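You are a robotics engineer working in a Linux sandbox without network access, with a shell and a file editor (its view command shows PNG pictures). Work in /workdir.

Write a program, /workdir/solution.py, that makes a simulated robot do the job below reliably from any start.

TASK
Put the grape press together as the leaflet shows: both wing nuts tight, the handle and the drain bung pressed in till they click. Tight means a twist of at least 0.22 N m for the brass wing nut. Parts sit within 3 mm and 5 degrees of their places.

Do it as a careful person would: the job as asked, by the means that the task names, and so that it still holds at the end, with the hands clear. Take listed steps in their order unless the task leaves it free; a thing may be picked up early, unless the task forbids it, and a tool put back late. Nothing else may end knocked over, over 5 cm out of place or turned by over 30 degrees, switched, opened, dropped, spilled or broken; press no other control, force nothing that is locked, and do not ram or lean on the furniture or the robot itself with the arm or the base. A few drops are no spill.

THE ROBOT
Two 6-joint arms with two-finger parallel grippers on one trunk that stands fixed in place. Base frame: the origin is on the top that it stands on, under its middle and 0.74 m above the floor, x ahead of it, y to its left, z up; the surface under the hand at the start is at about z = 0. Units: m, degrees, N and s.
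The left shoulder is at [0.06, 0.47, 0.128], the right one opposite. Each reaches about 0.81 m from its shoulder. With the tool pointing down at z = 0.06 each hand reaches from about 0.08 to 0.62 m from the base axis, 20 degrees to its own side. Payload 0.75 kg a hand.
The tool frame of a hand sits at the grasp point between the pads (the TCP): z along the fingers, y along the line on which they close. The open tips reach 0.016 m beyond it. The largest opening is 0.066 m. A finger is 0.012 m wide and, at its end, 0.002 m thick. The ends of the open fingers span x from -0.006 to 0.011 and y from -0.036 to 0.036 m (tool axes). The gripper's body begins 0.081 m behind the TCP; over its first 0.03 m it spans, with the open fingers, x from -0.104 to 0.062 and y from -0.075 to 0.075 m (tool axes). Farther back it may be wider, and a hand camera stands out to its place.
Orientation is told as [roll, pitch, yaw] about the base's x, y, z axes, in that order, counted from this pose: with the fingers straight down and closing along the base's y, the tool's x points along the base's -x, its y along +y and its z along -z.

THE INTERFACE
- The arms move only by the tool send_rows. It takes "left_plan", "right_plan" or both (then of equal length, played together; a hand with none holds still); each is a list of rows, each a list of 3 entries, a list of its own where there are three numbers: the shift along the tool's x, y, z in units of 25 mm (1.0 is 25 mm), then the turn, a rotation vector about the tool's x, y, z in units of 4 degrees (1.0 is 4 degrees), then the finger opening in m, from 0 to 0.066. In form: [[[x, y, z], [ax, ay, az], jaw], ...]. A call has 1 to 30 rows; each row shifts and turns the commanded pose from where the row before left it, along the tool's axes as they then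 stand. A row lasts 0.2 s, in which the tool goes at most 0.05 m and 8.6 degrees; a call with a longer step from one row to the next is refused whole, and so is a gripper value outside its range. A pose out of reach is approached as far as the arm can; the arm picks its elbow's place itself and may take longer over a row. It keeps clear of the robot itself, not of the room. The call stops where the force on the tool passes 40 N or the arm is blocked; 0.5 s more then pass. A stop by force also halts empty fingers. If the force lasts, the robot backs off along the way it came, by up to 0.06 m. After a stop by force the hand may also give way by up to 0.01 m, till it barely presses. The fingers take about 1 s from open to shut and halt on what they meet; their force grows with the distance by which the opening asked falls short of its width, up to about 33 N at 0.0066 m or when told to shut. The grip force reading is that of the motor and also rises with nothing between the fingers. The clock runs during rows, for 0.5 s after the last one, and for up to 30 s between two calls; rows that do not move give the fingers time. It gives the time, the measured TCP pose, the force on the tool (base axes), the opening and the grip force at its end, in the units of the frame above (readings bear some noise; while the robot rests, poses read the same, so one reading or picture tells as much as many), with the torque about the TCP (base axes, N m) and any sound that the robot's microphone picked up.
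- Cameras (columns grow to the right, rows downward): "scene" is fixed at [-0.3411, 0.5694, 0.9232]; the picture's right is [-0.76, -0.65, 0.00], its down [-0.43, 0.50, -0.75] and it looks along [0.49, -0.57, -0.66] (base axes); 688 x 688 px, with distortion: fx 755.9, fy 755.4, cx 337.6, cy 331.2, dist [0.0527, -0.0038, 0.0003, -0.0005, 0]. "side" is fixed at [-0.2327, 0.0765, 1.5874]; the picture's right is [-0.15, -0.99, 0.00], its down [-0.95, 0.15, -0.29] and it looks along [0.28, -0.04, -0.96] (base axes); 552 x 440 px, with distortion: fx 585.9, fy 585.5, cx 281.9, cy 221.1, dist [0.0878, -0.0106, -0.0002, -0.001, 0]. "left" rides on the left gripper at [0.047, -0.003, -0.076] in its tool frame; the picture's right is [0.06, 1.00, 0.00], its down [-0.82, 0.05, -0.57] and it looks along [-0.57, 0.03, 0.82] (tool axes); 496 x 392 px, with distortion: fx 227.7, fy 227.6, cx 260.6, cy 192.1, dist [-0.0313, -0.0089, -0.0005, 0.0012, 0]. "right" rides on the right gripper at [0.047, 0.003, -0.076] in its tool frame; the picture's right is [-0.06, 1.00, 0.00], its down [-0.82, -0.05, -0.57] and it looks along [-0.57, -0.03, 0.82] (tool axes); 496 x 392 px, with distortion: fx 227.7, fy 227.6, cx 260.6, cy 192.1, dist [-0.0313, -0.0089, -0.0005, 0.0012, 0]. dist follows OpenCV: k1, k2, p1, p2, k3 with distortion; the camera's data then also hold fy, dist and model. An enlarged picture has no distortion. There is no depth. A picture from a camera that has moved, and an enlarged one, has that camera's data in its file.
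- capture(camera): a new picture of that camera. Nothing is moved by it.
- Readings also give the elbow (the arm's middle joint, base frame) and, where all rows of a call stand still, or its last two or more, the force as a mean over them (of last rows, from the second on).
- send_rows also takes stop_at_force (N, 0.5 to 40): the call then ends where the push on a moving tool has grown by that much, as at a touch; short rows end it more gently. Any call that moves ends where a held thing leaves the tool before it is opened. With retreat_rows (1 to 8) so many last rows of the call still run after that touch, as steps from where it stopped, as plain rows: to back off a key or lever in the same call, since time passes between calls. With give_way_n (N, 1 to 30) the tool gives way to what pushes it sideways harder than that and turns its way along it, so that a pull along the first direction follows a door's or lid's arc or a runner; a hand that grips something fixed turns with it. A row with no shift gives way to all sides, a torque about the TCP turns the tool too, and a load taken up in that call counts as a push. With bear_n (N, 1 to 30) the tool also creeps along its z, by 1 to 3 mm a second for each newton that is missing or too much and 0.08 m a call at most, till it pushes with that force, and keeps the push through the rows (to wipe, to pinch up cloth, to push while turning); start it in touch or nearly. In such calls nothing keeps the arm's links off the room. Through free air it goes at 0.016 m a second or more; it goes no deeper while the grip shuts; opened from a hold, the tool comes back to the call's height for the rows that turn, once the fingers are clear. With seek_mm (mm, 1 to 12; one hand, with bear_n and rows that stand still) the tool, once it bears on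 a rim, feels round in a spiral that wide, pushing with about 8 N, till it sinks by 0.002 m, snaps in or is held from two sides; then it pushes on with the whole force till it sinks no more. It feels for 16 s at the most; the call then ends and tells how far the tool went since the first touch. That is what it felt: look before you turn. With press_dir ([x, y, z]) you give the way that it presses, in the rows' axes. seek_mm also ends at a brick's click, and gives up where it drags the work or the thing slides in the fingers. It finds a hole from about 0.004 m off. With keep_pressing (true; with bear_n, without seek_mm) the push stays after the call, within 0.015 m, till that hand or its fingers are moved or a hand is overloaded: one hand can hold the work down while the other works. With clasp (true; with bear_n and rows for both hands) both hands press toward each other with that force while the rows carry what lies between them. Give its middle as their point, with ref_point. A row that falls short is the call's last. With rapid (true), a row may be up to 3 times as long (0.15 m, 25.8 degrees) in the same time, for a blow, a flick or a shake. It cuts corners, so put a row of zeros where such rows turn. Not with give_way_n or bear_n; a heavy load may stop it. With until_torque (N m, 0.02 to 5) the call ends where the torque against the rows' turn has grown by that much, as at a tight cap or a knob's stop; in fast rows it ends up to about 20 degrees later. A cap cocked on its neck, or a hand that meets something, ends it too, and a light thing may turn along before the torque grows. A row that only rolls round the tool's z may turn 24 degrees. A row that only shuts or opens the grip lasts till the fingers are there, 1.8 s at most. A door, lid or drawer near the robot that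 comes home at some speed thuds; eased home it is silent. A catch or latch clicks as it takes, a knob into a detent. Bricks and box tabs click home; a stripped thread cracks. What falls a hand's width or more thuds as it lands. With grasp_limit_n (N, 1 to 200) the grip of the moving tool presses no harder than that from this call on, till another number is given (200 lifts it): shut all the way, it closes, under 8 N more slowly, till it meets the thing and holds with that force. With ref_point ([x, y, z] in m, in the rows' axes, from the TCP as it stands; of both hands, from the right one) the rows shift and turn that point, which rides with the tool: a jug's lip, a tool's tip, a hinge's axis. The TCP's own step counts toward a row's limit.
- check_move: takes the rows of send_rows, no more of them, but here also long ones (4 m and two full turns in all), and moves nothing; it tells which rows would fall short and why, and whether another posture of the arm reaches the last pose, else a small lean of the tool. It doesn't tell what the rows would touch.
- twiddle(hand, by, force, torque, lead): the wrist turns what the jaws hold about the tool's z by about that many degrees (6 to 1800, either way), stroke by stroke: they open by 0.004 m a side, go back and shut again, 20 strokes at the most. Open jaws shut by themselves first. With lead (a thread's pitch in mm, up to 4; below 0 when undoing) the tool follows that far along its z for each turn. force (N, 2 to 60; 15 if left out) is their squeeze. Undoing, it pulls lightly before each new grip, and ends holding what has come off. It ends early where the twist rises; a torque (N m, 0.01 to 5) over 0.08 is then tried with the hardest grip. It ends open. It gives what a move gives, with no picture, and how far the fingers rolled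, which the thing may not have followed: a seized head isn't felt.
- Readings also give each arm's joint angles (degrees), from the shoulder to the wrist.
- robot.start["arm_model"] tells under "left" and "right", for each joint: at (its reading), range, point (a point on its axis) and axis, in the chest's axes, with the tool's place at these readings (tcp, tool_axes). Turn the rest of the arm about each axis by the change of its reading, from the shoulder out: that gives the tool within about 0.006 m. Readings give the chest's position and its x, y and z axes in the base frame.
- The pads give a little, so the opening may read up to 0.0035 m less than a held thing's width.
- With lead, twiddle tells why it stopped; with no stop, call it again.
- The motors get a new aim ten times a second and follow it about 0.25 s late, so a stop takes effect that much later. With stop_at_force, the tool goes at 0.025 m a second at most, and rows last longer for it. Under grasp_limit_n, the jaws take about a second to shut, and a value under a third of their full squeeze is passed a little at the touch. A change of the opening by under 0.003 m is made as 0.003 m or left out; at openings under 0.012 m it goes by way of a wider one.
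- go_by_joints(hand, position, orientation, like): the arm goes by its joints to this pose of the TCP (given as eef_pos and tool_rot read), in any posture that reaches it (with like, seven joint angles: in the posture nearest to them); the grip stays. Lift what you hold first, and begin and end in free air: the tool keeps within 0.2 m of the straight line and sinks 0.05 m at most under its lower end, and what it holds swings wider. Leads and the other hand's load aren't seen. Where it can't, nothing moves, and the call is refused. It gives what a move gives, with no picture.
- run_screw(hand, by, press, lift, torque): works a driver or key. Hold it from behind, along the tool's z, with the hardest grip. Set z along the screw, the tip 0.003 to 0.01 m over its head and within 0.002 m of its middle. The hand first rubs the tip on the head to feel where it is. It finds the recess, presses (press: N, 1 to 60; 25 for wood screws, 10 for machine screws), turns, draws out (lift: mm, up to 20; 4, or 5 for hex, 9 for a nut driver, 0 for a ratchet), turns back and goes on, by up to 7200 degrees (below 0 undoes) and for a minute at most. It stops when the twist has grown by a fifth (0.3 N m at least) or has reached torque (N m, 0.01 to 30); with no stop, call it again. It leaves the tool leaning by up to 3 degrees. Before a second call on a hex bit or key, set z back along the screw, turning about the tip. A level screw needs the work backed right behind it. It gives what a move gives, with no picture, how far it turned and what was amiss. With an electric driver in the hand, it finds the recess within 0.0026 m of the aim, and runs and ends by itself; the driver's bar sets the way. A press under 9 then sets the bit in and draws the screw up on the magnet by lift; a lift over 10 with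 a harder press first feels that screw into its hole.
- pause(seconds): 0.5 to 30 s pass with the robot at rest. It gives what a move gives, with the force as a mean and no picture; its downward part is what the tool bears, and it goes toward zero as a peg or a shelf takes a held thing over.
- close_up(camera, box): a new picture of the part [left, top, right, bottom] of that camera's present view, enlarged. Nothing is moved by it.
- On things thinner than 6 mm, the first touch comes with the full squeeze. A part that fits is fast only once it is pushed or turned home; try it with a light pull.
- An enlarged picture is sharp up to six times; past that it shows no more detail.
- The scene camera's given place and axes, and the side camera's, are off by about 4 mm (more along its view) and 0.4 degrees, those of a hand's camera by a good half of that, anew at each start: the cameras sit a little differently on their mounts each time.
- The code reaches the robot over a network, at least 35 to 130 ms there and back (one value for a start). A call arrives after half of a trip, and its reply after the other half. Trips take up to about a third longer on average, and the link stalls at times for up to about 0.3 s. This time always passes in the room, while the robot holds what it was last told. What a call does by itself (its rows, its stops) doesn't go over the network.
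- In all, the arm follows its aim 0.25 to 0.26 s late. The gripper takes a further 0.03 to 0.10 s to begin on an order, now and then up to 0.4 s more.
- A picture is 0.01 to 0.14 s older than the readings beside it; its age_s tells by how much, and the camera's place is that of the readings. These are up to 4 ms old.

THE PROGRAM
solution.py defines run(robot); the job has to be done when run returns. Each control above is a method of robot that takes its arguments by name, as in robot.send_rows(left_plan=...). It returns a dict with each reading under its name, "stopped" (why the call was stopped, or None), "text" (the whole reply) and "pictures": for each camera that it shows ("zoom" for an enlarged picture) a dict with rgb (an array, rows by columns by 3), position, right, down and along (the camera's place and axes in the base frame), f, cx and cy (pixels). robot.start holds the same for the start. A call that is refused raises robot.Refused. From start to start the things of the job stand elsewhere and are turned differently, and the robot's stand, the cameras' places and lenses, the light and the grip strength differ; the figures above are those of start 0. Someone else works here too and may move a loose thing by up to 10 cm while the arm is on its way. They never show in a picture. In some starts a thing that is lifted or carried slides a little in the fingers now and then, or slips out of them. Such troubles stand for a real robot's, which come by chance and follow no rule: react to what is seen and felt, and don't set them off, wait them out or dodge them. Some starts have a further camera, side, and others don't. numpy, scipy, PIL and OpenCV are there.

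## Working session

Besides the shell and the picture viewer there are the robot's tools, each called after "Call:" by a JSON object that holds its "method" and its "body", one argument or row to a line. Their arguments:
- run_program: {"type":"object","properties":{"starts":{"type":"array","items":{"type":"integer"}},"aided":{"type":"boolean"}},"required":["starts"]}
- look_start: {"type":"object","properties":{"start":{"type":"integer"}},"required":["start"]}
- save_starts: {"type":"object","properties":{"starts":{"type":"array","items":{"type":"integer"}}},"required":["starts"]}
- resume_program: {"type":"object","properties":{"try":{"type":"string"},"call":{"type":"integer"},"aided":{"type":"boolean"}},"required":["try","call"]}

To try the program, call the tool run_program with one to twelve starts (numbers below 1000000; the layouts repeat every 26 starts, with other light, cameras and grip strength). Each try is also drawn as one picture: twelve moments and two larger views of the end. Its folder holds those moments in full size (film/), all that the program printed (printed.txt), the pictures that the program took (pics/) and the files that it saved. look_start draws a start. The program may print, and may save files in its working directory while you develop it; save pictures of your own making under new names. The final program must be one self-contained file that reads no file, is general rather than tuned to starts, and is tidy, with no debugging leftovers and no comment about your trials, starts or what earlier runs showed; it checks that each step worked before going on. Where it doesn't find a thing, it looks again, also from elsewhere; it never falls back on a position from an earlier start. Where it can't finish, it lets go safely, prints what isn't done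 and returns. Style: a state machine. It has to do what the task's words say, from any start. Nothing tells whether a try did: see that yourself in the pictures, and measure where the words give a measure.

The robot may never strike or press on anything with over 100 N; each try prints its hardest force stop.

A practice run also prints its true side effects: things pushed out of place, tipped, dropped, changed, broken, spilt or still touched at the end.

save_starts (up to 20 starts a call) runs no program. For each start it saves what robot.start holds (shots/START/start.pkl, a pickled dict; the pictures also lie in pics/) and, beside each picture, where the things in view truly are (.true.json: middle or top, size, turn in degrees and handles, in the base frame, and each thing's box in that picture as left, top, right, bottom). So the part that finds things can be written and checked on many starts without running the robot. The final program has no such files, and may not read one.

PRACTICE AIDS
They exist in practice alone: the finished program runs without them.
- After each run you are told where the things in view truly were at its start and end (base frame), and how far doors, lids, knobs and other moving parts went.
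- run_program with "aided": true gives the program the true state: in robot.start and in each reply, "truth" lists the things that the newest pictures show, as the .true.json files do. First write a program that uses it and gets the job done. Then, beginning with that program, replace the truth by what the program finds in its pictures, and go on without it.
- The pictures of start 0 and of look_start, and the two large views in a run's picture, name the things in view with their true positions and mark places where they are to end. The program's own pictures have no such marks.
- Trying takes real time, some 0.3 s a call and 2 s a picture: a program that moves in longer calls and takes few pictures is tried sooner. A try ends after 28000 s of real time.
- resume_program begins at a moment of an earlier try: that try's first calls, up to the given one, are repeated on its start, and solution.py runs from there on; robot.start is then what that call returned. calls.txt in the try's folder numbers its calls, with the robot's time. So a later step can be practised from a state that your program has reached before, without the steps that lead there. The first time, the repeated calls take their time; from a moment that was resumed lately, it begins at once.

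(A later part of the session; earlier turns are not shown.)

```bash
cd /workdir; cat src/h_cell.py src/j_hands.py; cat hooks.py; cat tmp/top2.py
```

```text
# ---------------------------------------------------------------- the work cell

STAND = [tube(54, 0, 90), tube(36, 0, 700)] + [tube(r, 0, z, at=(60, y)) for y in (470, -470)
                                                for r, z in ((106, 22), (78, 90), (62, 180))]
GUARDED = [tube(r, 0, z, at=(60, y)) for y in (470, -470) for r, z in ((113, 90), (40, 200))] + [tube(60, 0, 700)]
UNSEEN = [box(2000, 2000, 0, 195), box(400, 2000, 0, 265, at=(690, 0))]
SURVEY_SPOTS = np.array([(x, side * y) for side in (1, -1) for x, y in
                         ((0.2, 0.64), (0.43, 0.56), (0.22, 0.36), (0.44, 0.3), (0.1, 0.16), (0.36, 0.06))])


class Cell:
    """Both arms, their cameras, and what they have seen of the bench."""

    def __init__(self, robot):
        self.robot = robot
        self.arms = [Arm(robot, hand) for hand in HANDS]
        self.fixed_cameras = [name for name in robot.start["pictures"] if name not in HANDS]
        self.calibration, self.pictures, self.things, self.lost = None, [], [], []

    def home(self, arm):
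        return np.array([-8 * arm.side, -22, 88, 0, 105, -8 * arm.side]) * DEG

    def view(self, picture, blockers=()):
        arm = picture.arm
        if arm is None:
            return View(picture, picture.camera, blockers)
        tool = arm.forward(picture.reading + arm.offsets)
        return View(picture, tool @ arm.mount, arm.fingers(tool, picture.width) + list(blockers))

    def fixed_photo(self, name):
        return Picture(self.robot.capture(camera=name)["pictures"][name])

    def go_high(self, arm, q):
        path = free_path(arm, arm.q, q, OPEN_HAND, self.solids() + UNSEEN)
        if path is not None:
            arm.follow(path)
        return path is not None

    def high_viewpoints(self, arm, target, distances, **options):
        found = viewpoints(arm, target, distances, **options)
        return [q for q in found if path_gaps(arm, [q], OPEN_HAND, self.solids() + UNSEEN, 0.04)[0] > 0.03]

    def rise(self):
        for arm in self.arms:
            for top in (0.29, 0.26, 0.23):
                path = arm.straight(arm.q, raised(arm.tool, max(0.005, top - arm.tool[2, 3])))
                if path is not None:
                    arm.follow(path, learn=False)
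                    break
            arm.read_mount()

    def hover(self, arm, target):
        """Takes the hand high above a point, so that its camera looks down on it; tells whether it got there."""
        def cost(q):
            ray = unit(target - arm.camera(q - arm.offsets)[:3, 3])
            return travel_time(arm, arm.q, q) + 6 * (1 + ray[2])
        return any(self.go_high(arm, q) for q in sorted(self.high_viewpoints(arm, target, (0.36, 0.42), aside=-22 * DEG), key=cost))

    def survey(self, targets):
        """Pictures of places on the bench, each by the nearer arm, and those of the fixed cameras."""
        for arm in self.arms:
            for x, y in targets:
                if (y >= 0) == (arm.side > 0) and self.hover(arm, np.array([x, y, 0])):
                    self.pictures.append(arm.photo())
            self.go_high(arm, self.home(arm))
        self.pictures += [self.fixed_photo(name) for name in self.fixed_cameras]

    def find_base(self):
        views = [self.view(picture) for picture in self.pictures]
        fits = []
        for group in [views] + [[view] for view in views]:
            for score, T in Survey(group).places(BASE, np.eye(4), 1):
                if score > 0.35:
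                    fits += [(find_pose(BASE.mesh, T, spread((10, 10, 6), (2, 2, 5)), [view]), view) for view in group[:1]]
        fit, view = max(fits, key=lambda pair: pair[0].share * min(1, pair[0].count / 250)
                        + 0.2 * (pair[1].picture.arm is None))
        self.calibration = Calibration(self.arms, flat_pose(*fit.T[:2, 3], yaw_of(fit.T)))
        for arm in self.arms:
            self.calibration.add_fingers(arm, [picture for picture in self.pictures if picture.arm is arm])
        return fit

    def sight_base(self, picture, blockers=(), least=0.42):
        """Fits the base in a hand camera's picture and, if it shows well, improves the calibration."""
        calibration = self.calibration
        doubt = calibration.doubt(picture.arm, picture.reading)
        wide = np.trace(doubt[:3, :3]) > (5 * MM) ** 2
        fit = find_pose(BASE.mesh, calibration.base, doubt + spread(1.5, 0.5), [self.view(picture, blockers)],
                        tries=4 if wide else 1, samples=5000 if wide else 300)
        good = fit.share > least and fit.count > 150
        if good:
            calibration.add(picture.arm, picture.reading, fit)
        return fit if good else None

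    def calibrate(self, arm, wanted=7):
        calibration, seen = self.calibration, 0
        options = self.high_viewpoints(arm, calibration.base[:3, 3] + UP * 0.03, (0.3, 0.34))
        noise = np.linalg.inv(spread((0.3, 0.3, 0.8), 0.25))

        def worth(q):
            gain = np.linalg.slogdet(np.eye(6) + noise @ calibration.doubt(arm, q - arm.offsets))[1]
            time = travel_time(arm, arm.q, q)
            return (gain if seen else 0) - 0.35 * time - 0.05 * time ** 2
        while options and seen < wanted:
            q = options.pop(int(np.argmax([worth(q) for q in options])))
            if arm.allows(q) and self.go_high(arm, q):
                self.pictures.append(arm.photo())
                seen += self.sight_base(self.pictures[-1]) is not None
        return seen

    def find_things(self):
        survey = Survey([self.view(picture) for picture in self.pictures])
        self.base = Thing(BASE, self.calibration.base)
        self.things = [self.base]
        survey.explain(BASE.mesh, self.base.T)
        for kind in (LEAFLET, FULL_RACK, FULL_RACK, BEAM, FOLLOWER, HOOP, TOP, CRADLE, HANDLE, BLOCK, NUT, NUT, BUNG):
            score, T = survey.find(kind, kind.rests)[0]
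            LOG('find', kind.name, score)  #D
            if score > (0.2 if kind.grips else 0.3):
                survey.explain(kind.mesh, T)
                self.things.append(Thing(RACK if kind is FULL_RACK else kind, T))
                if kind is FULL_RACK:
                    self.things += [Thing(STAVE, T @ pose(np.r_[at, RACK_FLOOR_Z] * MM)) for at in POCKETS]
            elif kind.grips:
                self.lost.append((Thing(kind, np.eye(4)), None))
        self.pictures = []

    def all(self, kind):
        return [thing for thing in self.things if thing.kind is kind]

    def loose(self, kind):
        return [thing for thing in self.all(kind) if thing.seat is None]

    def solids(self, *without):
        return STAND + [solid for thing in self.things if thing not in without for solid in thing.solids()]

    def blockers(self, *without):
        return [(thing.kind.mesh, thing.T) for thing in self.things if thing not in without]


# ---------------------------------------------------------------- taking, carrying and leaving things

class Setback(Exception):
    """A step did not go as planned."""


class Hands(Planner):
    """The moves that all steps share.  One arm works at a time while the other waits at home."""

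    def __init__(self, robot):
        super().__init__(robot)
        self.held = self.hold = self.holder = None

    def balls(self, arm):
        return carried_balls(self.held.kind, self.hold, arm.width) if self.holder is arm else hand_balls(arm.jaw)

    def route(self, arm, q):
        path = any_path(arm, arm.q, q, self.balls(arm), self.solids(self.held))
        if path is None:
            raise Setback("no free path")
        return path

    def travel(self, arm, path):
        room = path_gaps(arm, path, self.balls(arm), self.solids(self.held))
        arm.shed_drift()
        arm.follow(path, np.clip(room / 0.025, 0.25, 1.0))

    def room_for_jaw(self, arm, jaw):
        sweep = np.vstack([hand_balls(width) for width in np.linspace(arm.jaw, jaw, 5)])
        return path_gaps(arm, [arm.q], sweep, self.solids(), 0.03)[0]

    def go(self, arm, q, jaw=None):
        """Goes to a posture; the empty fingers take a new opening first, where they have the room."""
        if jaw is not None and abs(jaw - arm.jaw) > 1 * MM:
            if self.room_for_jaw(arm, jaw) < 6 * MM:
                for path in ways_out(arm, arm.q, self.balls(arm), self.solids())[:1]:
                    self.travel(arm, path)
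            if self.room_for_jaw(arm, jaw) < 0.02:
                arm.set_jaw(jaw)
            arm.jaw = jaw
        self.travel(arm, self.route(arm, q))

    def open_to_look(self, arm):
        """Opens shut fingers, which hide what is under them, after rising till there is room for that."""
        if arm.jaw < 0.02:
            for _ in range(3):
                if self.room_for_jaw(arm, 0.03) < 7 * MM:
                    self.line(arm, raised(arm.tool, 0.012))
            arm.set_jaw(next((jaw for jaw in (0.04, 0.03) if self.room_for_jaw(arm, jaw) > 6 * MM), 0.02))

    def move(self, arm, q, jaw=None):
        for other in self.arms:
            if other is not arm and np.abs(other.q - self.home(other)).max() > 5 * DEG:
                self.arm = other
                self.go(other, self.home(other), OPEN)
        self.arm = arm
        self.go(arm, q, jaw)

    def line(self, arm, T, speed=0.3, **options):
        path = arm.straight(arm.q, T, 0.005)
        if path is None:
            raise Setback("out of reach")
        arm.follow(path, speed, **options)

    def back_off(self, arm, direction):
        """Draws the hand back in a straight line, as far as it has room and reach for."""
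        for length in (0.04, 0.02, 0.008):
            path = arm.straight(arm.q, shifted(arm.tool, direction * length), 0.005)
            if path is not None:
                room = path_gaps(arm, path, self.balls(arm), self.solids(self.held))
                if room[-1] > min(room[0], 5 * MM) - 1 * MM:
                    return arm.follow(path, 0.3, learn=False)

    # looking closely

    def close_photo(self, arm, points, margin):
        """An enlarged picture around some points."""
        local = place(inverse(arm.camera(arm.reading)), points)
        uv, size = arm.lens.pixels(local), arm.lens.size
        pad = margin * arm.lens.f[0] / max(0.05, local[:, 2].mean())
        low, high = np.clip(uv.min(0) - pad, 0, size), np.clip(uv.max(0) + pad, 0, size)
        half = size / 2 * max(0.2, ((high - low) / size).max())
        if half[0] > 0.42 * size[0]:
            return arm.photo()
        centre = np.clip((low + high) / 2, half, size - half)
        return arm.photo(np.r_[centre - half, centre + half])

    def sight(self, arm, thing, shift, lean, depth, others=(), enough=0.52):
        """Fits a resting thing in a close picture; where it shows badly, more widely and from other poses too."""
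        kind, fits = thing.kind, []
        picture = self.close_photo(arm, place(thing.T, kind.balls[:, :3]), 3 * shift * MM)
        view = self.view(picture, self.blockers(thing))
        cov = spread((shift, shift, depth), (lean, lean, max(1.5, 0.04 * shift / kind.radius)))

        def fit_at(T, scale):
            return find_pose(kind.mesh, T, about(cov * scale ** 2, T[:3, 3] - place(T, kind.centre)), [view])
        starts = [thing.T] if thing.T[2, 2] > 0.7 else [thing.T, spun(thing.T, thing.centre, math.pi)]
        fit = max((fit_at(T, 1) for T in starts), key=lambda fit: fit.share)
        if fit.share < enough:
            fits = [fit_at(T, 2) for T in [thing.T, *others]]
        best = max([fit] + fits, key=lambda other: other.share)
        if best.share < 0.52 and (kind is NUT or kind is BUNG and abs(best.T[2, 2]) < 0.7):
            angles = np.arange(20, 180 if abs(best.T[2, 2]) > 0.7 else 360, 20) * DEG
            fits += [fit_at(spun(best.T, thing.centre, angle), 2) for angle in angles]
        LOG('refit', kind.name, f6(offset(thing.T, fit.T)), fit.share, fit.count, *[round(f.share, 2) for f in fits])  #D
        fit = max([fit] + [other for other in fits if other.count > 40], key=lambda other: other.share + 0.07 * (other is fit))
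        SHOW('refit ' + kind.name, view, (kind.mesh, fit.T))  #D
        return fit

    def refit(self, arm, thing, shift=4.0, lean=0.8, depth=1.2, others=(), least=0.3):
        """Measures anew where a resting thing is."""
        fit = self.sight(arm, thing, shift, lean, depth, others)
        if fit.share < least or fit.count < 40:
            thing.missed += 1
            if thing.seat is None or thing.missed > 2:
                self.lose(thing, thing.centre)
            raise Setback(f"the {thing.kind.name} is not where it was")
        thing.T, thing.missed = fit.T, 0

    def lose(self, thing, near):
        """Notes that a thing has to be looked for, first of all near a point."""
        if thing is self.held:
            self.held = self.holder = self.arm.load = None
        self.things.remove(thing)
        thing.seat, thing.missed = None, 0
        self.lost.append((thing, near))

    def see_hold(self, arm):
        """Measures how the held thing sits in the fingers; it may have slid, or swung about the line between them."""
        kind, best = self.held.kind, None
        picture = self.close_photo(arm, place(arm.tool @ self.hold, kind.balls[:, :3]), 0.012)
        view, tool = self.view(picture, self.blockers(self.held)), arm.forward(picture.reading + arm.offsets)
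        droop = np.r_[0, 0, 0, np.cross(place(self.hold, kind.centre) - PINCH * MM, tool[2, :3])] * 4 * DEG / 0.07
        for swing, scale in [(0, 1), (0, 3)] + [(sign * swing, 2) for swing in (15, 30, 45, 65, 85) for sign in (1, -1)]:
            hold = pose(PINCH * MM, rot_y(swing * DEG)) @ pose(-PINCH * MM) @ self.hold
            cov = spread((2 * scale, 0.7, 2 * scale), (1.5, 4 * scale, 1.5)) + np.outer(droop, droop)
            cov = turned(about(cov, hold[:3, 3] - PINCH * MM), tool[:3, :3])
            fit = find_pose(kind.mesh, tool @ hold, cov, [view], 2 + scale, 1500 * scale)
            LOG('hold', kind.name, f6(offset(self.hold, inverse(tool) @ fit.T)), fit.share, fit.count, 'w', arm.width * 1e3)  #D
            if best is None or fit.share > best.share + 0.05 and fit.count > 40:
                best = fit
            if best.share > (0.38 if scale == 3 else 0.5):
                break
        SHOW('hold ' + kind.name, view, (kind.mesh, best.T))  #D
        if best.share < 0.35 or best.count < 40:
            raise Setback(f"the {kind.name} has slipped")
        self.hold = inverse(tool) @ best.T

    def open_view(self, arm, path):
        """The index of the last posture on a path at which nothing hides the held thing from the camera."""
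        points = place(inverse(arm.mount) @ self.hold, self.held.kind.balls[:, :3])
        points = points[arm.lens.inside(arm.lens.pixels(points)) & (points[:, 2] > 0.02)]
        hiding = []
        for q in path:
            view = View(arm.lens, arm.forward(q) @ arm.mount, self.blockers(self.held))
            hiding.append(hidden(points * (1 + 0.03 / np.linalg.norm(points, axis=1, keepdims=True)), view.blockers).sum())
        return len(path) - 1 - int(np.argmin(hiding[::-1]))

    def see_press(self, arm, spot=None):
        """The base's pose as this arm finds it, all over or closely around a spot."""
        return self.fit_press(arm.photo() if spot is None else self.close_photo(arm, spot[None], 0.03))

    def fit_press(self, picture):
        """The base's pose in a hand camera's picture; the beam shows it too, once it is on."""
        arm, calibration = picture.arm, self.calibration
        beams = [beam for beam in self.all(BEAM) if beam.seat]
        mesh = joined(BASE.mesh, *[BEAM.mesh.moved(BEAM_SEAT.T[:3, 3], BEAM_SEAT.T[:3, :3]) for _ in beams])
        blockers = self.blockers(self.base, self.held, *beams)
        if self.holder is arm:
            blockers.append((self.held.kind.mesh, arm.tool @ self.hold))
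        view, prior = self.view(picture, blockers), calibration.base
        fit = find_pose(mesh, prior, calibration.doubt(arm, picture.reading) + spread(0.8, 0.15), [view], 2, 300)
        LOG('base', f6(offset(prior, fit.T)), fit.share, fit.count, 'sd', f6(np.sqrt(np.diag(fit.cov))))  #D
        SHOW('base', view, (mesh, fit.T))  #D
        return fit.T if fit.share > 0.4 and fit.count > 60 else prior

    # taking and leaving

    def grasp(self, arm, thing, grip, stop):
        self.move(arm, stop.back, grip.opening)
        self.refit(arm, thing, others=[flat_pose(*thing.centre[:2], yaw_of(thing.T) + angle) @ rest
                                       for rest in thing.kind.rests for angle in (0, math.pi) if thing.kind is HANDLE])
        thing.T = min(thing.kind.alike(thing.T), key=lambda T: norm(offset(T, stop.T)[3:]))
        if not thing.kind.turns:
            thing.T = thing.T @ flat_pose(0, 0, yaw_of(inverse(thing.T) @ stop.T))
        if norm(offset(thing.T, stop.T)[3:]) > 20 * DEG:
            raise Setback(f"the {thing.kind.name} lies another way")
        tool = thing.T @ grip.T
        arm.settle(tool @ pose(-Z * BACK_OFF), tolerance=1.5 * MM, tries=1)
        self.line(arm, tool)
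        LOG('at', f6(offset(tool, arm.tool)), 'q', arm.q / DEG)  #D
        if arm.settle(tool, tolerance=0.8 * MM, height=0.7) > 3 * MM:
            raise Setback(f"the hand does not get to the {thing.kind.name}")
        before = arm.tool
        arm.set_jaw(0)
        LOG('shut', f6(offset(tool, arm.tool)), arm.width * 1e3, arm.reply[arm.hand + '_finger_force'])  #D
        if not grip.widths[0] < arm.width < grip.widths[1]:
            raise Setback(f"the fingers missed the {thing.kind.name}")
        hold = inverse(before) @ thing.T
        pinched = place(grip.T, PINCH * MM)
        hold[1, 3] -= place(hold, pinched)[1]
        self.held, self.hold, self.holder, arm.dropped = thing, hold, arm, False
        arm.load = thing.kind.mass, place(hold, thing.kind.centre)
        self.line(arm, raised(arm.tool, LIFT))

    def posture_for(self, arm, T, q):
        """The posture near q that puts the held thing at the pose T."""
        found = arm.posture_near(T @ inverse(self.hold), q)
        if found is None:
            raise Setback("out of reach")
        return found

    def bring(self, arm, T, speed, **options):
        """Moves the held thing straight to the pose T, and tells how far above that it has stayed."""
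        self.line(arm, T @ inverse(self.hold), speed, **options)
        return self.height_over(arm, T)

    def height_over(self, arm, T):
        """How far the held thing's highest point is above where the pose T puts it."""
        points = self.held.kind.balls[:, :3]
        return (place(arm.tool @ self.hold, points) - place(T, points))[:, 2].max()

    def let_go(self, arm, opening, back_off=BACK_OFF):
        self.held.T = arm.tool @ self.hold
        self.held = self.holder = arm.load = None
        arm.follow([arm.q, arm.q], learn=False, relax=False)
        arm.set_jaw(opening)
        path = arm.straight(arm.q, arm.tool @ pose(-Z * back_off), 0.005)
        if path is None:
            self.back_off(arm, UP)
        elif back_off:
            arm.follow(path, 0.4)

# ---- dev hooks
import pickle,time,sys,types,io,os,traceback,glob
np.set_printoptions(precision=2,suppress=True,linewidth=220)
class DEV: f=None; calls=0; t=0; n=0; pics=True; first=0
def f6(v): return '[%s|%s]'%(' '.join('%.1f'%x for x in v[:3]*1e3),' '.join('%.1f'%x for x in v[3:]/DEG))
def LOG(*a):
    if DEV.f: print('%d %.0f'%(DEV.calls,DEV.t),*[('%.2f'%x if isinstance(x,float) else x) for x in a],file=DEV.f,flush=True)
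def raw(p): return dict(rgb=p.rgb,f=p.f[0],fy=p.f[1],cx=p.centre[0],cy=p.centre[1],camera=p.camera,hand=p.arm.hand if p.arm else None,reading=p.reading,width=p.width,white=p.white,**({} if p.dist is None else dict(dist=p.dist)))
def SHOW(tag,view,*placed):
    if not (DEV.f and DEV.pics): return
    pic=view.picture; im=(255*(pic.rgb/255.)**.7).astype(np.uint8).copy()
    for (m,T),col in zip(placed,[(0,255,255),(0,255,0),(255,0,255)]*9):
        o=view.outline(m,T,spacing=4.)
        for u in np.round(view.pixels(T,o.points)).astype(int): cv2.circle(im,(int(u[0]),int(u[1])),0,col,-1)
    os.makedirs('v',exist_ok=True); name='v/%04d_%s'%(DEV.calls,tag.replace(' ','_'))
    cv2.imwrite(name+'.jpg',im[...,::-1],[cv2.IMWRITE_JPEG_QUALITY,92])
    np.savez(name+'.npz',cam=inverse(view.to_camera),Ts=[T for m,T in placed],f=pic.f,c=pic.centre,dist=[] if pic.dist is None else pic.dist,white=pic.white,width=pic.width or 0,
             tool=pic.arm.forward(pic.reading+pic.arm.offsets) if pic.arm else np.eye(4),jpg=cv2.imencode('.jpg',pic.rgb,[cv2.IMWRITE_JPEG_QUALITY,97,cv2.IMWRITE_JPEG_SAMPLING_FACTOR,cv2.IMWRITE_JPEG_SAMPLING_FACTOR_444])[1])
class Proxy:
    def __init__(self,r): self.r=r; self.start=r.start; self.Refused=r.Refused
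    def __getattr__(self,n):
        f=getattr(self.r,n)
        def g(**k):
            DEV.calls+=1; out=f(**k); DEV.t=out.get('t',DEV.t)
            txt=out.get('text','')
            snd=[l for l in txt.split('\n') if 'sound' in l.lower() or 'microphone' in l.lower() or 'heard' in l.lower()]
            if out.get('stopped') or snd or n in('twiddle',): LOG('!!',n,str(out.get('stopped')).replace('the force on the tool passed its limit at','F').replace('(the readings are from after the stop)','').replace('the commanded pose is now the measured one','cmd=meas')[:230],snd,[out[h+'_joint angles'][3] for h in HANDS], txt[:400].replace('\n',' / ') if n=='twiddle' else '')
            odd=[l for l in txt.split('\n') if l and not l.startswith(('t:','left_','right_','chest','heard','stopped','stops so far')) and 'joints allow' not in l]
            if odd and n not in('capture','close_up'): LOG('??',n,[l[:260] for l in odd])
            return out
        return g
def _kinds(): return {n:v for n,v in globals().items() if isinstance(v,Kind)}
def SAVE(obj,tag):
    if not DEV.f: return
    K={id(v):('k',n) for n,v in _kinds().items()}
    for n,v in _kinds().items():
        K[id(v.mesh)]=('m',n)
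        for i,g in enumerate(v.grips): K[id(g)]=('g',n,i)
    for i,v in enumerate(SEATS): K[id(v)]=('s',i)
    class P(pickle.Pickler):
        def persistent_id(s,o):
            if isinstance(o,Proxy): return ('r',0)
            if isinstance(o,type) and globals().get(o.__name__) is o and o.__module__==Kind.__module__: return ('c',o.__name__)
            return K.get(id(o))
    os.makedirs('s',exist_ok=True)
    f=os.path.abspath('s/%04d_%s.pkl'%(DEV.calls,tag.replace(' ','_')))
    P(open(f,'wb')).dump(obj); r=max((a.reply for a in obj.arms),key=lambda r:r['t'])
    open('states.txt','a').write('%s %.2f %.4f\n'%(os.path.basename(f),r['t'],r['left_eef_pos'][0]+r['right_eef_pos'][1]))
def RESTORE(path,robot):
    class U(pickle.Unpickler):
        def persistent_load(s,p): return robot if p[0]=='r' else SEATS[p[1]] if p[0]=='s' else globals()[p[1]].grips[p[2]] if p[0]=='g' else globals()[p[1]].mesh if p[0]=='m' else globals()[p[1]]
    DEV.calls=int(os.path.basename(path)[:4])
    return U(open(path,'rb')).load()
def begin(robot):
    DEV.f=open('log.txt','w'); cv2.setNumThreads(1); return Proxy(robot)
def RESUME(robot):
    """the saved state whose time is nearest to robot.start's"""
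    t=robot.start['t']; best=None
    for d0,l in [(os.path.dirname(p),l) for p in sorted(glob.glob('/workdir/runs/*/states.txt')) for l in open(p)]:
        f,tt,w=l.split(); f=d0+'/s/'+f
        d=abs(float(tt)-t)+100*abs(float(w)-robot.start['left_eef_pos'][0]-robot.start['right_eef_pos'][1])
        if os.path.exists(f) and (best is None or d<=best[0]): best=(d,f)
    LOG('resume',best); c=RESTORE(best[1],robot)
    for a in c.arms: a.robot=robot
    return c
def SNAP(c,tag):
    if not DEV.f: return
    os.makedirs('v',exist_ok=True); a=c.arm
    ims=[a.photo().rgb]+[c.fixed_photo(n).rgb for n in c.fixed_cameras[:1]]
    for k,im in enumerate(ims): cv2.imwrite('v/%04d_snap_%s%d.jpg'%(DEV.calls,tag,k),(255*(im/255.)**.7).astype(np.uint8)[...,::-1])
    LOG('snap',tag,a.hand,a.tool[:3,3],'w',a.width*1e3)
def KEEP(c,thing,near):
    if not DEV.f: return
    r=[(a.reply,a.lens) for a in c.arms]; pics=c.pictures; c.pictures=[]; c.kept=[raw(p) for p in pics]
    for a in c.arms: a.reply={k:v for k,v in a.reply.items() if k!='pictures'}
    SAVE(c,'search'); c.pictures=pics; c.kept=None
def drive(robot,seats=None,limit=4000):
    robot=begin(robot); c=Job(robot); t0=time.process_time()
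    if seats: SEATS[:]=seats
    try:
        while c.state!='done' and DEV.t<limit:
            if c.state=='stop' and c.open_seats() and c.calibration:
                LOG('SKIP',c.seat.name); print('SKIP',c.seat.name); SAVE(c,'skip')
                if c.held: c.step()
                c.lost=[]; c.finished.append(c.open_seats()[0]); c.setbacks=0; c.state='choose'
            c.step()
    except Exception: LOG(traceback.format_exc()); print('CRASH',traceback.format_exc()[-150:])
    LOG('END',len(c.finished),'cpu',time.process_time()-t0); print('END',len(c.finished),'t %.0f'%DEV.t)
from dev import *
def done_cell(run):
    c=state(run,'0*found')
    for s in SEATS:
        t=c.loose(s.kind)[0]; t.seat=s; t.T=c.base.T@s.T
    return c
if __name__=='__main__':
  for run,k,q in (('056.235',0,[-74.1,31.17,76.98,0,71.85,31.24]),('056.252',0,[-74.64,31.03,77.4,0,71.57,-149.69]),('056.233',0,[-74.61,30.48,78.23,0,71.28,2.29]),('056.258',1,[73.2,22.27,91.97,0,65.76,-2.65])):
    c=done_cell(run); a=c.arms[k]; q=np.radians(q); T=a.forward(q); print(run,T[:3,3],'y axis',T[:3,1],'x axis',T[:3,0])
    top=c.all(TOP)[0].solids()+[s for t in c.all(STAVE) for s in t.solids()]
    for dz in (7,0,-3):
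        print(' dz',dz,[round(1e3*gaps([balls_at(raised(T,dz*MM),b)],top)[0],1) for b in (hand_balls(0)[:-len(BODY_BALLS)],BODY_BALLS)])
    q2=a.solve(raised(T,0.035),q); a.reading=q2-a.offsets; a.jaw=0
    print(' jaws',[(j,round(1e3*c.room_for_jaw(a,j),1)) for j in (.02,.03,.04,.066)])
    a.jaw=next((jaw for jaw in (0.04, 0.03) if c.room_for_jaw(a, jaw) > 3 * MM), 0.02)
    p=ways_out(a,a.q,hand_balls(a.jaw),c.solids())[0]; a.reading=p[-1]-a.offsets
    print(' out',a.tool[:3,3]-raised(T,.035)[:3,3],1e3*c.room_for_jaw(a,.066))
```

```bash
cd /workdir; sed -n 330,362p src/k_job.py; cat src/e_arm.py
```

```text
        return (fit.T - home)[:3, 3] * (1, 1, 0)

    def centre(self):
        """Pinches the top hoop's rim and moves it, with the staves that lean under it, over the middle of the base."""
        top = self.all(TOP)[0]
        home, solids = top.T, self.solids(top, *self.all(STAVE))
        ways = [(arm, grip, best_stop(arm, grip, [T for T in TOP.alike(home) if abs(T[:3, 0] @ unit(self.lean)) >= least],
                                      0.005, solids, grip.opening, grip.cost + 2 * (1 - least)))
                for arm, grip in self.ways(TOP) for least in (0.8, 0)]
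        arm, grip, stop = min(ways, key=lambda way: way[2].cost)
        if stop.cost >= NEVER:
            raise Setback("no way to reach the top hoop")
        self.move(arm, stop.back, grip.opening)
        fit = self.sight(arm, Thing(TOP, shifted(home, self.lean)), 1.2, 0.5, 2, without=top)
        tool = shifted(stop.T @ grip.T, (fit.T - home)[:3, 3] * (1, 1, 0) - 0.7 * MM * stop.T[:3, 0])
        self.line(arm, tool)
        arm.settle(tool, PINCH[None] * MM, 0.8 * MM)
        arm.set_jaw(0)
        LOG('centre', arm.hand, TOP.grips.index(grip), stop.cost, 'radial', stop.T[:2, 0], self.lean * 1e3, f6(offset(tool, arm.tool)), 'w', arm.width * 1e3)  #D
        arm.settle(shifted(tool, -self.lean), PINCH[None] * MM, 0.5 * MM)
        LOG('centred', f6(offset(tool, arm.tool)))  #D
        arm.set_jaw(grip.opening)
        self.line(arm, arm.tool @ pose(-Z * BACK_OFF), 0.4)
        return "choose"

    def way_to_press(self, part):
        """The arm, the grip and the stop with which to press a part home where it stands highest."""
        home, solids, ways = self.seated_pose(part), self.solids(part), []
        for arm, grip in itertools.product(self.arms, part.kind.presses):
            point = place(grip.T, grip.pinch)
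            rises = [(T, (place(part.T @ inverse(home) @ T, point) - place(T, point))[2]) for T in part.kind.alike(home)]
            most = max(rise for _, rise in rises)
            poses = [T for T, rise in rises if rise > most - 1.5 * MM]

# ---------------------------------------------------------------- the arms

UPPER_ARM, FOREARM, WRIST = np.array([0.05955, 0, 0.3]), 0.3, 0.1997
JOINT_MIN = np.array([-171, -100, 22, -171, -101, -171]) * DEG
JOINT_MAX = np.array([171, 66, 170, 171, 122, 171]) * DEG
FINGERS_DOWN = np.diag([-1.0, 1.0, -1.0])
OPEN = 0.066
ROW_TIME = 0.2

LINK_MASSES = np.array([0.79, 0.32, 0.41, 0.115, 0.6])
SAG = np.array([0, 0.2, 0.1, 0.9, 0.8, 0]) * DEG           # per N m of the arm's own weight
GIVE = np.array([0.42, 0.42, 0.25, 1.5, 1.5, 2.0]) * DEG   # per N m of load
PLAY = np.array([0.22, 0.52, 0.25, 0.25, 0.28, 0.38]) * DEG
PLAY_GROWTH = np.array([0, 0.1, 0.08, 0, 0, 0]) * DEG      # per N m
CREEP = np.array([0.1, 0.14, 0.12, 0.2, 0.15, 0.22]) * DEG  # per second, at full play

FINGER_SECTIONS = [(16, -4, 8.5, 0, 2), (-46, -23, 28, 3.5, 22), (-53, -25, 30.5, 4, 23), (-60, -24, 27, 4.5, 23),
                   (-81, -14, 18, 5, 23)]
FINGERS = [in_mm(hull([(x, side * y, z) for z, x0, x1, y0, y1 in FINGER_SECTIONS
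                       for x in (x0, x1) for y in (y0, y1)], BLACK)) for side in (1, -1)]


def finger_edges():
    """The edges at which the open fingers stand out against the bench in their own camera."""
    corners = np.array([(-12.3, 2.3, -25), (-0.9, 0, 16), (9, 0, 16), (9, 1.3, 16), (17.2, 13.6, -20)]) * MM + Y * OPEN / 2
    edges = np.array([(1, 0), (2, 1), (4, 3), (5, 6), (6, 7), (8, 9)])
    return Mesh(np.vstack([corners, corners * (1, -1, 1)]), [], STEEL, edges, np.tile(-UP, (6, 2, 1)),
                np.ones(6, bool), np.full(6, STEEL))


def least_bend(mass):
    """The elbow angle below which the joints' friction reads as a force that comes near to stopping the arm."""
    return (60 + 70 * mass) * DEG


def shoulder_torque(q, mass):
    """The torque in N m that holds the arm up with a load."""
    slope = q[1] + q[2]
    elbow, forearm = UPPER_ARM[0] * math.cos(q[1]) + UPPER_ARM[2] * math.sin(q[1]), FOREARM * math.sin(slope)
    hand = math.cos(slope) * math.cos(q[3]) * math.sin(q[4]) + math.sin(slope) * math.cos(q[4])
    return 9.81 * (1.982 * elbow + 1.167 * forearm + 0.0712 * hand + 1.75 * mass * (elbow + forearm + 0.21 * hand))


class Stopped(Exception):
    """A move was cut short."""


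def angles_of(R):
    return Rotation.from_matrix(R @ FINGERS_DOWN).as_euler("xyz", degrees=True).tolist()


class Arm:
    """One arm: its kinematics, its calibration, and moves that make up for sag and friction.

    Joint vectors are true angles, that is readings plus the calibrated offsets.
    """

    def __init__(self, robot, hand):
        self.robot, self.hand = robot, hand
        self.side = 1 if hand == "left" else -1
        self.shoulder = np.add(robot.start["chest position"], robot.start["arm_model"][hand]["point"][1])
        self.offsets, self.mount_error = np.zeros(6), np.zeros(6)
        self.bias, self.more_play = np.zeros(6), np.zeros(6)
        self.jaw, self.load, self.push, self.aim = OPEN, None, None, None
        self.clicked, self.dropped, self.adrift, self.daring = False, False, True, 13 * DEG
        self.read(robot.start)
        self.lens = self.nominal_mount = self.white = None

    # kinematics

    def chain(self, q):
        """The tool's pose, and a point on and the direction of each joint's axis."""
        R1 = rot_z(q[0])
        elbow = self.shoulder + R1 @ rot_y(q[1]) @ UPPER_ARM
        R3 = R1 @ rot_y(q[1] + q[2])
        wrist = elbow + R3[:, 2] * FOREARM
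        R4 = R3 @ rot_z(q[3])
        R6 = R4 @ rot_y(q[4]) @ rot_z(q[5])
        return (pose(wrist + R6[:, 2] * WRIST, R6), np.array([self.shoulder, self.shoulder, elbow, wrist, wrist, wrist]),
                np.array([UP, R1[:, 1], R1[:, 1], R3[:, 2], R4[:, 1], R6[:, 2]]))

    def forward(self, q):
        return self.chain(q)[0]

    def jacobian(self, q, point=None):
        T, points, axes = self.chain(q)
        return np.vstack([np.cross(axes, (T[:3, 3] if point is None else point) - points).T, axes.T])

    def postures(self, T):
        """The joint vectors within the limits that put the tool at T."""
        d = T[:3, 3] - T[:3, 2] * WRIST - self.shoulder
        upper, kink = norm(UPPER_ARM), math.atan2(UPPER_ARM[0], UPPER_ARM[2])
        cosine = (d @ d - upper ** 2 - FOREARM ** 2) / (2 * upper * FOREARM)
        if abs(cosine) > 1:
            return []
        bend, waist = math.acos(cosine), math.atan2(d[1], d[0])
        lean = (math.atan2(math.hypot(d[0], d[1]), d[2]) - kink
                - math.atan2(FOREARM * math.sin(bend), upper + FOREARM * cosine))
        M = (rot_z(waist) @ rot_y(lean + bend + kink)).T @ T[:3, :3]
        roll, pitch, spin = math.atan2(M[1, 2], M[0, 2]), math.acos(min(1.0, M[2, 2])), math.atan2(M[2, 1], -M[2, 0])
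        both = [np.array([waist, lean, bend + kink, *w])
                for w in ((roll, pitch, spin), (wrap(roll + math.pi), -pitch, wrap(spin + math.pi)))]
        return [q for q in both if self.allows(q)]

    def allows(self, q):
        return bool(np.all((q - self.offsets >= JOINT_MIN) & (q - self.offsets <= JOINT_MAX)))

    def strain(self, q, mass=0.0):
        """How awkward a posture is: stretched, overloaded, folded, near a limit, or with a straight or twisted wrist."""
        margin = np.minimum(q - self.offsets - JOINT_MIN, JOINT_MAX - q + self.offsets).min()
        excess = np.array([(least_bend(mass) - q[2]) / DEG / (13 - 12 * mass), (shoulder_torque(q, mass) - 9.6) / 0.5,
                           (q[2] / DEG - 138) / 12, (12 - margin / DEG) / 6, (28 - abs(q[4]) / DEG) / 12,
                           (abs(q[3]) / DEG - 50) / 70])
        return float((np.maximum(excess, 0) ** 2).sum())

    def posture_near(self, T, q, within=40 * DEG):
        return next((p for p in self.postures(T) if np.abs(p - q).max() < within), None)

    def solve(self, T, q, weight=1e-3):
        """The joint vector near q that suits the pose T best."""
        start, scale = q, np.array([1, 1, 1, 0.1, 0.1, 0.1])
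        for _ in range(4):
            J = self.jacobian(q) * scale[:, None]
            q = q + np.linalg.solve(J.T @ J + weight ** 2 * np.eye(6),
                                    J.T @ (offset(self.forward(q), T) * scale) + weight ** 2 * (start - q))
        return q

    def straight(self, q, T, step=0.01):
        """Joint vectors along the straight line from q to the pose T, or None where there are none."""
        start = self.forward(q)
        way = offset(start, T)
        count = max(1, math.ceil(max(norm(way[:3]) / step, norm(way[3:]) / (5 * DEG))))
        path = [q]
        for k in range(1, count + 1):
            path.append(self.posture_near(nudged(start, way * k / count), path[-1], 25 * DEG))
            if path[-1] is None:
                return None
        return path

    # readings

    def read(self, reply):
        angles = np.radians(reply[self.hand + "_joint angles"])[[0, 1, 3, 4, 5, 6]]
        angles[[0, 3, 5]] *= -self.side
        R = Rotation.from_euler("xyz", reply[self.hand + "_tool_rot"], degrees=True).as_matrix() @ FINGERS_DOWN
        self.reading = self.solve(pose(reply[self.hand + "_eef_pos"], R), angles, 0.1)
        self.width = reply[self.hand + "_width"]
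        self.force = np.array(reply[self.hand + "_force"])
        self.reply = reply
        self.clicked |= any(line.startswith("heard") and ("snap" in line or "click" in line) for line in reply["text"].splitlines())

    @property
    def q(self):
        return self.reading + self.offsets

    @property
    def tool(self):
        return self.forward(self.q)

    @property
    def mass(self):
        return self.load[0] if self.load else 0.0

    @property
    def mount(self):
        return nudged(self.nominal_mount, self.mount_error)

    def camera(self, reading):
        return self.forward(reading + self.offsets) @ self.mount

    def read_mount(self):
        self.read(self.robot.pause(seconds=3.0))
        self.lens = Picture(self.robot.capture(camera=self.hand)["pictures"][self.hand])
        self.nominal_mount = inverse(self.forward(self.reading)) @ self.lens.camera

    def photo(self, box=None):
        """A new picture of the hand camera, or an enlarged part of it."""
        if box is None:
            data = self.robot.capture(camera=self.hand)["pictures"][self.hand]
        else:
            data = self.robot.close_up(camera=self.hand, box=[int(v) for v in box])["pictures"]["zoom"]
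        picture = Picture(data, white=self.white)
        self.reading = self.solve(picture.camera @ inverse(self.nominal_mount), self.reading, 0.01)
        picture.arm, picture.reading, picture.width = self, self.reading, self.width
        return picture

    def fingers(self, T, width):
        return [(mesh, T @ pose((0, side * width / 2, 0))) for mesh, side in zip(FINGERS, (1, -1))]

    # moves

    def command(self, q, drag):
        """The joint command that holds the arm at q; drag, from -1 to 1, is the friction to be overcome."""
        T, points, axes = self.chain(q)
        shoulder, elbow, wrist = points[0], points[2], points[3]
        centres = np.array([shoulder + 0.68 * (elbow - shoulder), elbow + 0.35 * (wrist - elbow),
                            elbow + 0.83 * (wrist - elbow), wrist + 0.045 * T[:3, 2], wrist + 0.11 * T[:3, 2]])
        levers = np.cross(axes, UP) * 9.81
        carried = np.triu(np.ones((6, 6)))[:, 1:] * LINK_MASSES
        own = np.einsum("jk,jki,ji->j", carried, centres[None] - points[:, None], levers)
        load = np.zeros(6)
        if self.load is not None:
            mass, centre = self.load
            load = mass * np.einsum("ji,ji->j", place(T, centre) - points, levers)
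        if self.push is not None:
            force, point = self.push
            load = load - np.cross(axes, place(T, point) - points) @ force
        play = PLAY + PLAY_GROWTH * np.abs(own + load) + self.more_play
        command = q - self.offsets - SAG * own - GIVE * load + self.bias + drag * play
        return np.clip(command, JOINT_MIN - 2 * DEG, JOINT_MAX + 2 * DEG)

    def go_by_joints(self, command):
        like = np.insert(np.degrees(command) * (-self.side, 1, 1, -self.side, 1, -self.side), 2, 0)
        aim = self.forward(command)
        self.read(self.robot.go_by_joints(hand=self.hand, position=aim[:3, 3].tolist(),
                                          orientation=angles_of(aim[:3, :3]), like=like.tolist()))
        self.aim, self.adrift = aim, bool(self.reply["stopped"])

    def take_aim(self):
        """Sets the commanded pose outright, so that later rows start from a known one."""
        self.aim, self.adrift = self.forward(self.reading), True
        with contextlib.suppress(self.robot.Refused):
            self.go_by_joints(self.command(self.q, 0))

    def shed_drift(self):
        """A large bias tells that the commanded pose has drifted, so that is set anew."""
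        if np.abs(self.bias).max() > 0.55 * DEG:
            self.bias, self.adrift = 0.3 * self.bias, True

    def paced(self, path, speed):
        """The path cut into one joint vector per row, easing in and out."""
        path = np.array(path)
        poses = [self.forward(q) for q in path]
        cost = [max(norm(d[:3]) / 0.036, norm(d[3:]) / (7.4 * DEG), np.abs(b - a).max() / (10 * DEG))
                for a, b, d in zip(path, path[1:], map(offset, poses, poses[1:]))]
        speed = np.broadcast_to(speed, len(path))
        at = np.r_[0, np.cumsum(cost / np.minimum(speed[1:], speed[:-1]))]
        count = math.ceil(at[-1] + 0.9) if at[-1] > 0.5 else 1
        steps = np.ones(count)
        steps[[0, -1]] = 0.5
        marks = np.r_[0, np.cumsum(steps)] / steps.sum() * at[-1]
        return np.stack([np.interp(marks, at, column) for column in path.T], 1)

    def stretched(self, bend):
        return bend < least_bend(self.mass) - self.daring

    def stepped(self, marks):
        """Where the arm is stretched, lets shoulder and elbow take turns, so that their friction does not add up."""
        out = [marks[0]]
        for first in range(0, len(marks) - 1, 3):
            stretch = marks[first:first + 4]
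            a, b = stretch[0], stretch[-1]
            if not self.stretched(min(a[2], b[2])) or (b[1] - a[1]) * (b[2] - a[2]) >= 0:
                out += list(stretch[1:])
                continue
            middle, corner = (a + b) / 2, (a + b) / 2
            corner[1:3] = np.minimum(a, b)[1:3]
            corner = self.solve(shifted(self.forward(middle), self.chain(corner)[1][3] - self.chain(middle)[1][3]), corner)
            out += [a + s * (corner - a) for s in (0, 0.25, 0.75, 1, 1, 1)] + [corner + s * (b - corner) for s in (0.25, 0.75, 1, 1)]
        return np.array(out)

    def play(self, rows, aim, **options):
        """Sends rows that end at the pose `aim`, and tells why they were stopped, if they were.

        A stop or a pose out of reach shifts the commanded pose, so that is then set anew.
        """
        self.read(self.robot.send_rows(**{self.hand + "_plan": rows}, **options))
        self.aim, stopped = aim, self.reply["stopped"]
        self.dropped |= "left the" in (stopped or "")
        if stopped or "out of reach" in self.reply["text"]:
            self.take_aim()
            return stopped or "out of reach"
        return None

    def send(self, aims, **options):
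        if self.adrift:
            self.take_aim()
        marks = [self.aim]
        for aim in aims:
            before, way = marks[-1], offset(marks[-1], aim)
            count = max(1, math.ceil(max(norm(way[:3]) / 0.049, norm(way[3:]) / (8.5 * DEG))))
            marks += [nudged(before, way * (k + 1) / count) for k in range(count)]
        steps = [inverse(a) @ b for a, b in zip(marks, marks[1:])]
        rows = [[(step[:3, 3] / 0.025).tolist(), (turn_vector(step[:3, :3]) / (4 * DEG)).tolist(), self.jaw] for step in steps]
        for first in range(0, len(rows), 30):
            stopped = self.play(rows[first:first + 30], marks[min(first + 30, len(rows))], **options)
            if stopped:
                if "force" in stopped and self.q[2] < least_bend(self.mass) + 5 * DEG:
                    self.daring = max(self.daring - 9 * DEG, -5 * DEG)
                raise Stopped(stopped)

    def follow(self, path, speed=1.0, **options):
        """Moves along the joint vectors of a path and comes to rest at its end."""
        self.track(self.stepped(self.paced(path, speed)), **options)

    def sway_to(self, T, point, sway, twist=0.0, turning=0.13, rows=28, period=7):
        """A short move to T, during which a point in the tool's axes swings by `sway` and twists to and fro.

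        The direction of the swing turns, so that the point crosses its middle from all sides.
        """
        J = self.jacobian(self.q, place(self.tool, point))[[0, 1, 2, 5]] * np.array([1, 1, 0.5, 0.1])[:, None]
        share = J.T * np.array([1, 0.002, 0.5, 1, 1, 1])[:, None]
        phase = np.arange(rows + 1) * 2 * math.pi / period
        size = np.interp(np.linspace(0, 1, rows + 1), [0, 0.1, 0.85, 1], [0, 0.7, 1.2, 0])
        way = np.sin(phase) * np.exp(1j * (turning * phase + np.random.uniform(0, 6.3)))
        wanted = size * np.array([sway * way.real, sway * way.imag, 0 * phase, 0.1 * twist * np.sin(0.62 * phase)])
        swaying = share @ np.linalg.solve(J @ share + 1e-4 * np.eye(4), wanted)
        self.track(self.solve(T, self.q) + swaying.T, learn=False, sinking=True, relax=False)

    def track(self, marks, learn=True, relax=True, sinking=False, **options):
        """Plays one joint vector per row."""
        marks = np.vstack([marks[:1], marks, marks[-1:]])
        steps = np.vstack([np.zeros(6), np.diff(marks, axis=0), np.zeros(6)])
        drags = np.clip((steps[:-2] + 1.01 * steps[1:-1] + steps[2:]) / (3 * ROW_TIME * CREEP), -1, 1)
        if sinking:
            drags[:, 1] = 1
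        else:
            taking_turns = self.stretched(marks[1:, 2]) & (drags[:, 1] * drags[:, 2] < 0.01)
            drags[taking_turns, 1:3] = np.clip(drags[taking_turns, 1:3].sum(1, keepdims=True), -1, 1)
        aims = [self.forward(self.command(q, drag)) for q, drag in zip(marks[1:], drags)]
        if relax:
            aims.append(self.forward(self.command(marks[-1], 0)))
        self.send(aims, **options)
        miss = marks[-1] - self.q
        if learn and np.abs(miss).max() < 4 * DEG and norm(offset(self.tool, self.forward(marks[-1]))[:3]) < 11 * MM:
            miss = np.clip(miss, -0.6 * DEG, 0.6 * DEG) * (np.abs(drags[-1]) > 0.5)
            self.bias = np.clip(self.bias + 0.35 * miss, -0.7 * DEG, 0.7 * DEG)
            self.more_play = np.clip(self.more_play + 0.35 * miss * np.sign(drags[-1]), -0.6 * PLAY, PLAY)

    def settle(self, T, points=((0, 0, 0),), tolerance=0.5 * MM, tries=3, height=0.4):
        """Small moves until points, given in the tool's axes, lie where the pose T puts them; height counts less."""
        for attempt in range(tries + 1):
            miss = np.linalg.norm((place(self.tool, points) - place(T, points)) * (1, 1, height), axis=1).max()
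            trail = (trail if attempt else []) + [f6(offset(T, self.tool))]  #D
            if attempt == tries and miss > 2 * MM: LOG('unsettled', *trail, self.bias / DEG, self.more_play / DEG)  #D
            if miss < tolerance or attempt == tries:
                return miss
            self.follow([self.q, self.solve(T, self.q)], 0.3)

    def roll(self, angle, step, **options):
        """Turns the tool about its own z axis; tells whether that ended early."""
        count = math.ceil(abs(angle) / step - 1e-6)
        row = [[0, 0, 0], [0, 0, angle / count / (4 * DEG)], self.jaw]
        return self.play([row] * count, self.aim @ pose(R=rot_z(angle)), **options)

    @property
    def twist(self):
        """The torque that works against a turn of the tool about its z axis."""
        return -float(np.dot(self.reply[self.hand + "_ft_torque"], self.forward(self.reading)[:3, 2]))

    def set_jaw(self, width, **options):
        self.jaw = float(np.clip(width, 0, OPEN))
        self.send([self.aim], **options)
```

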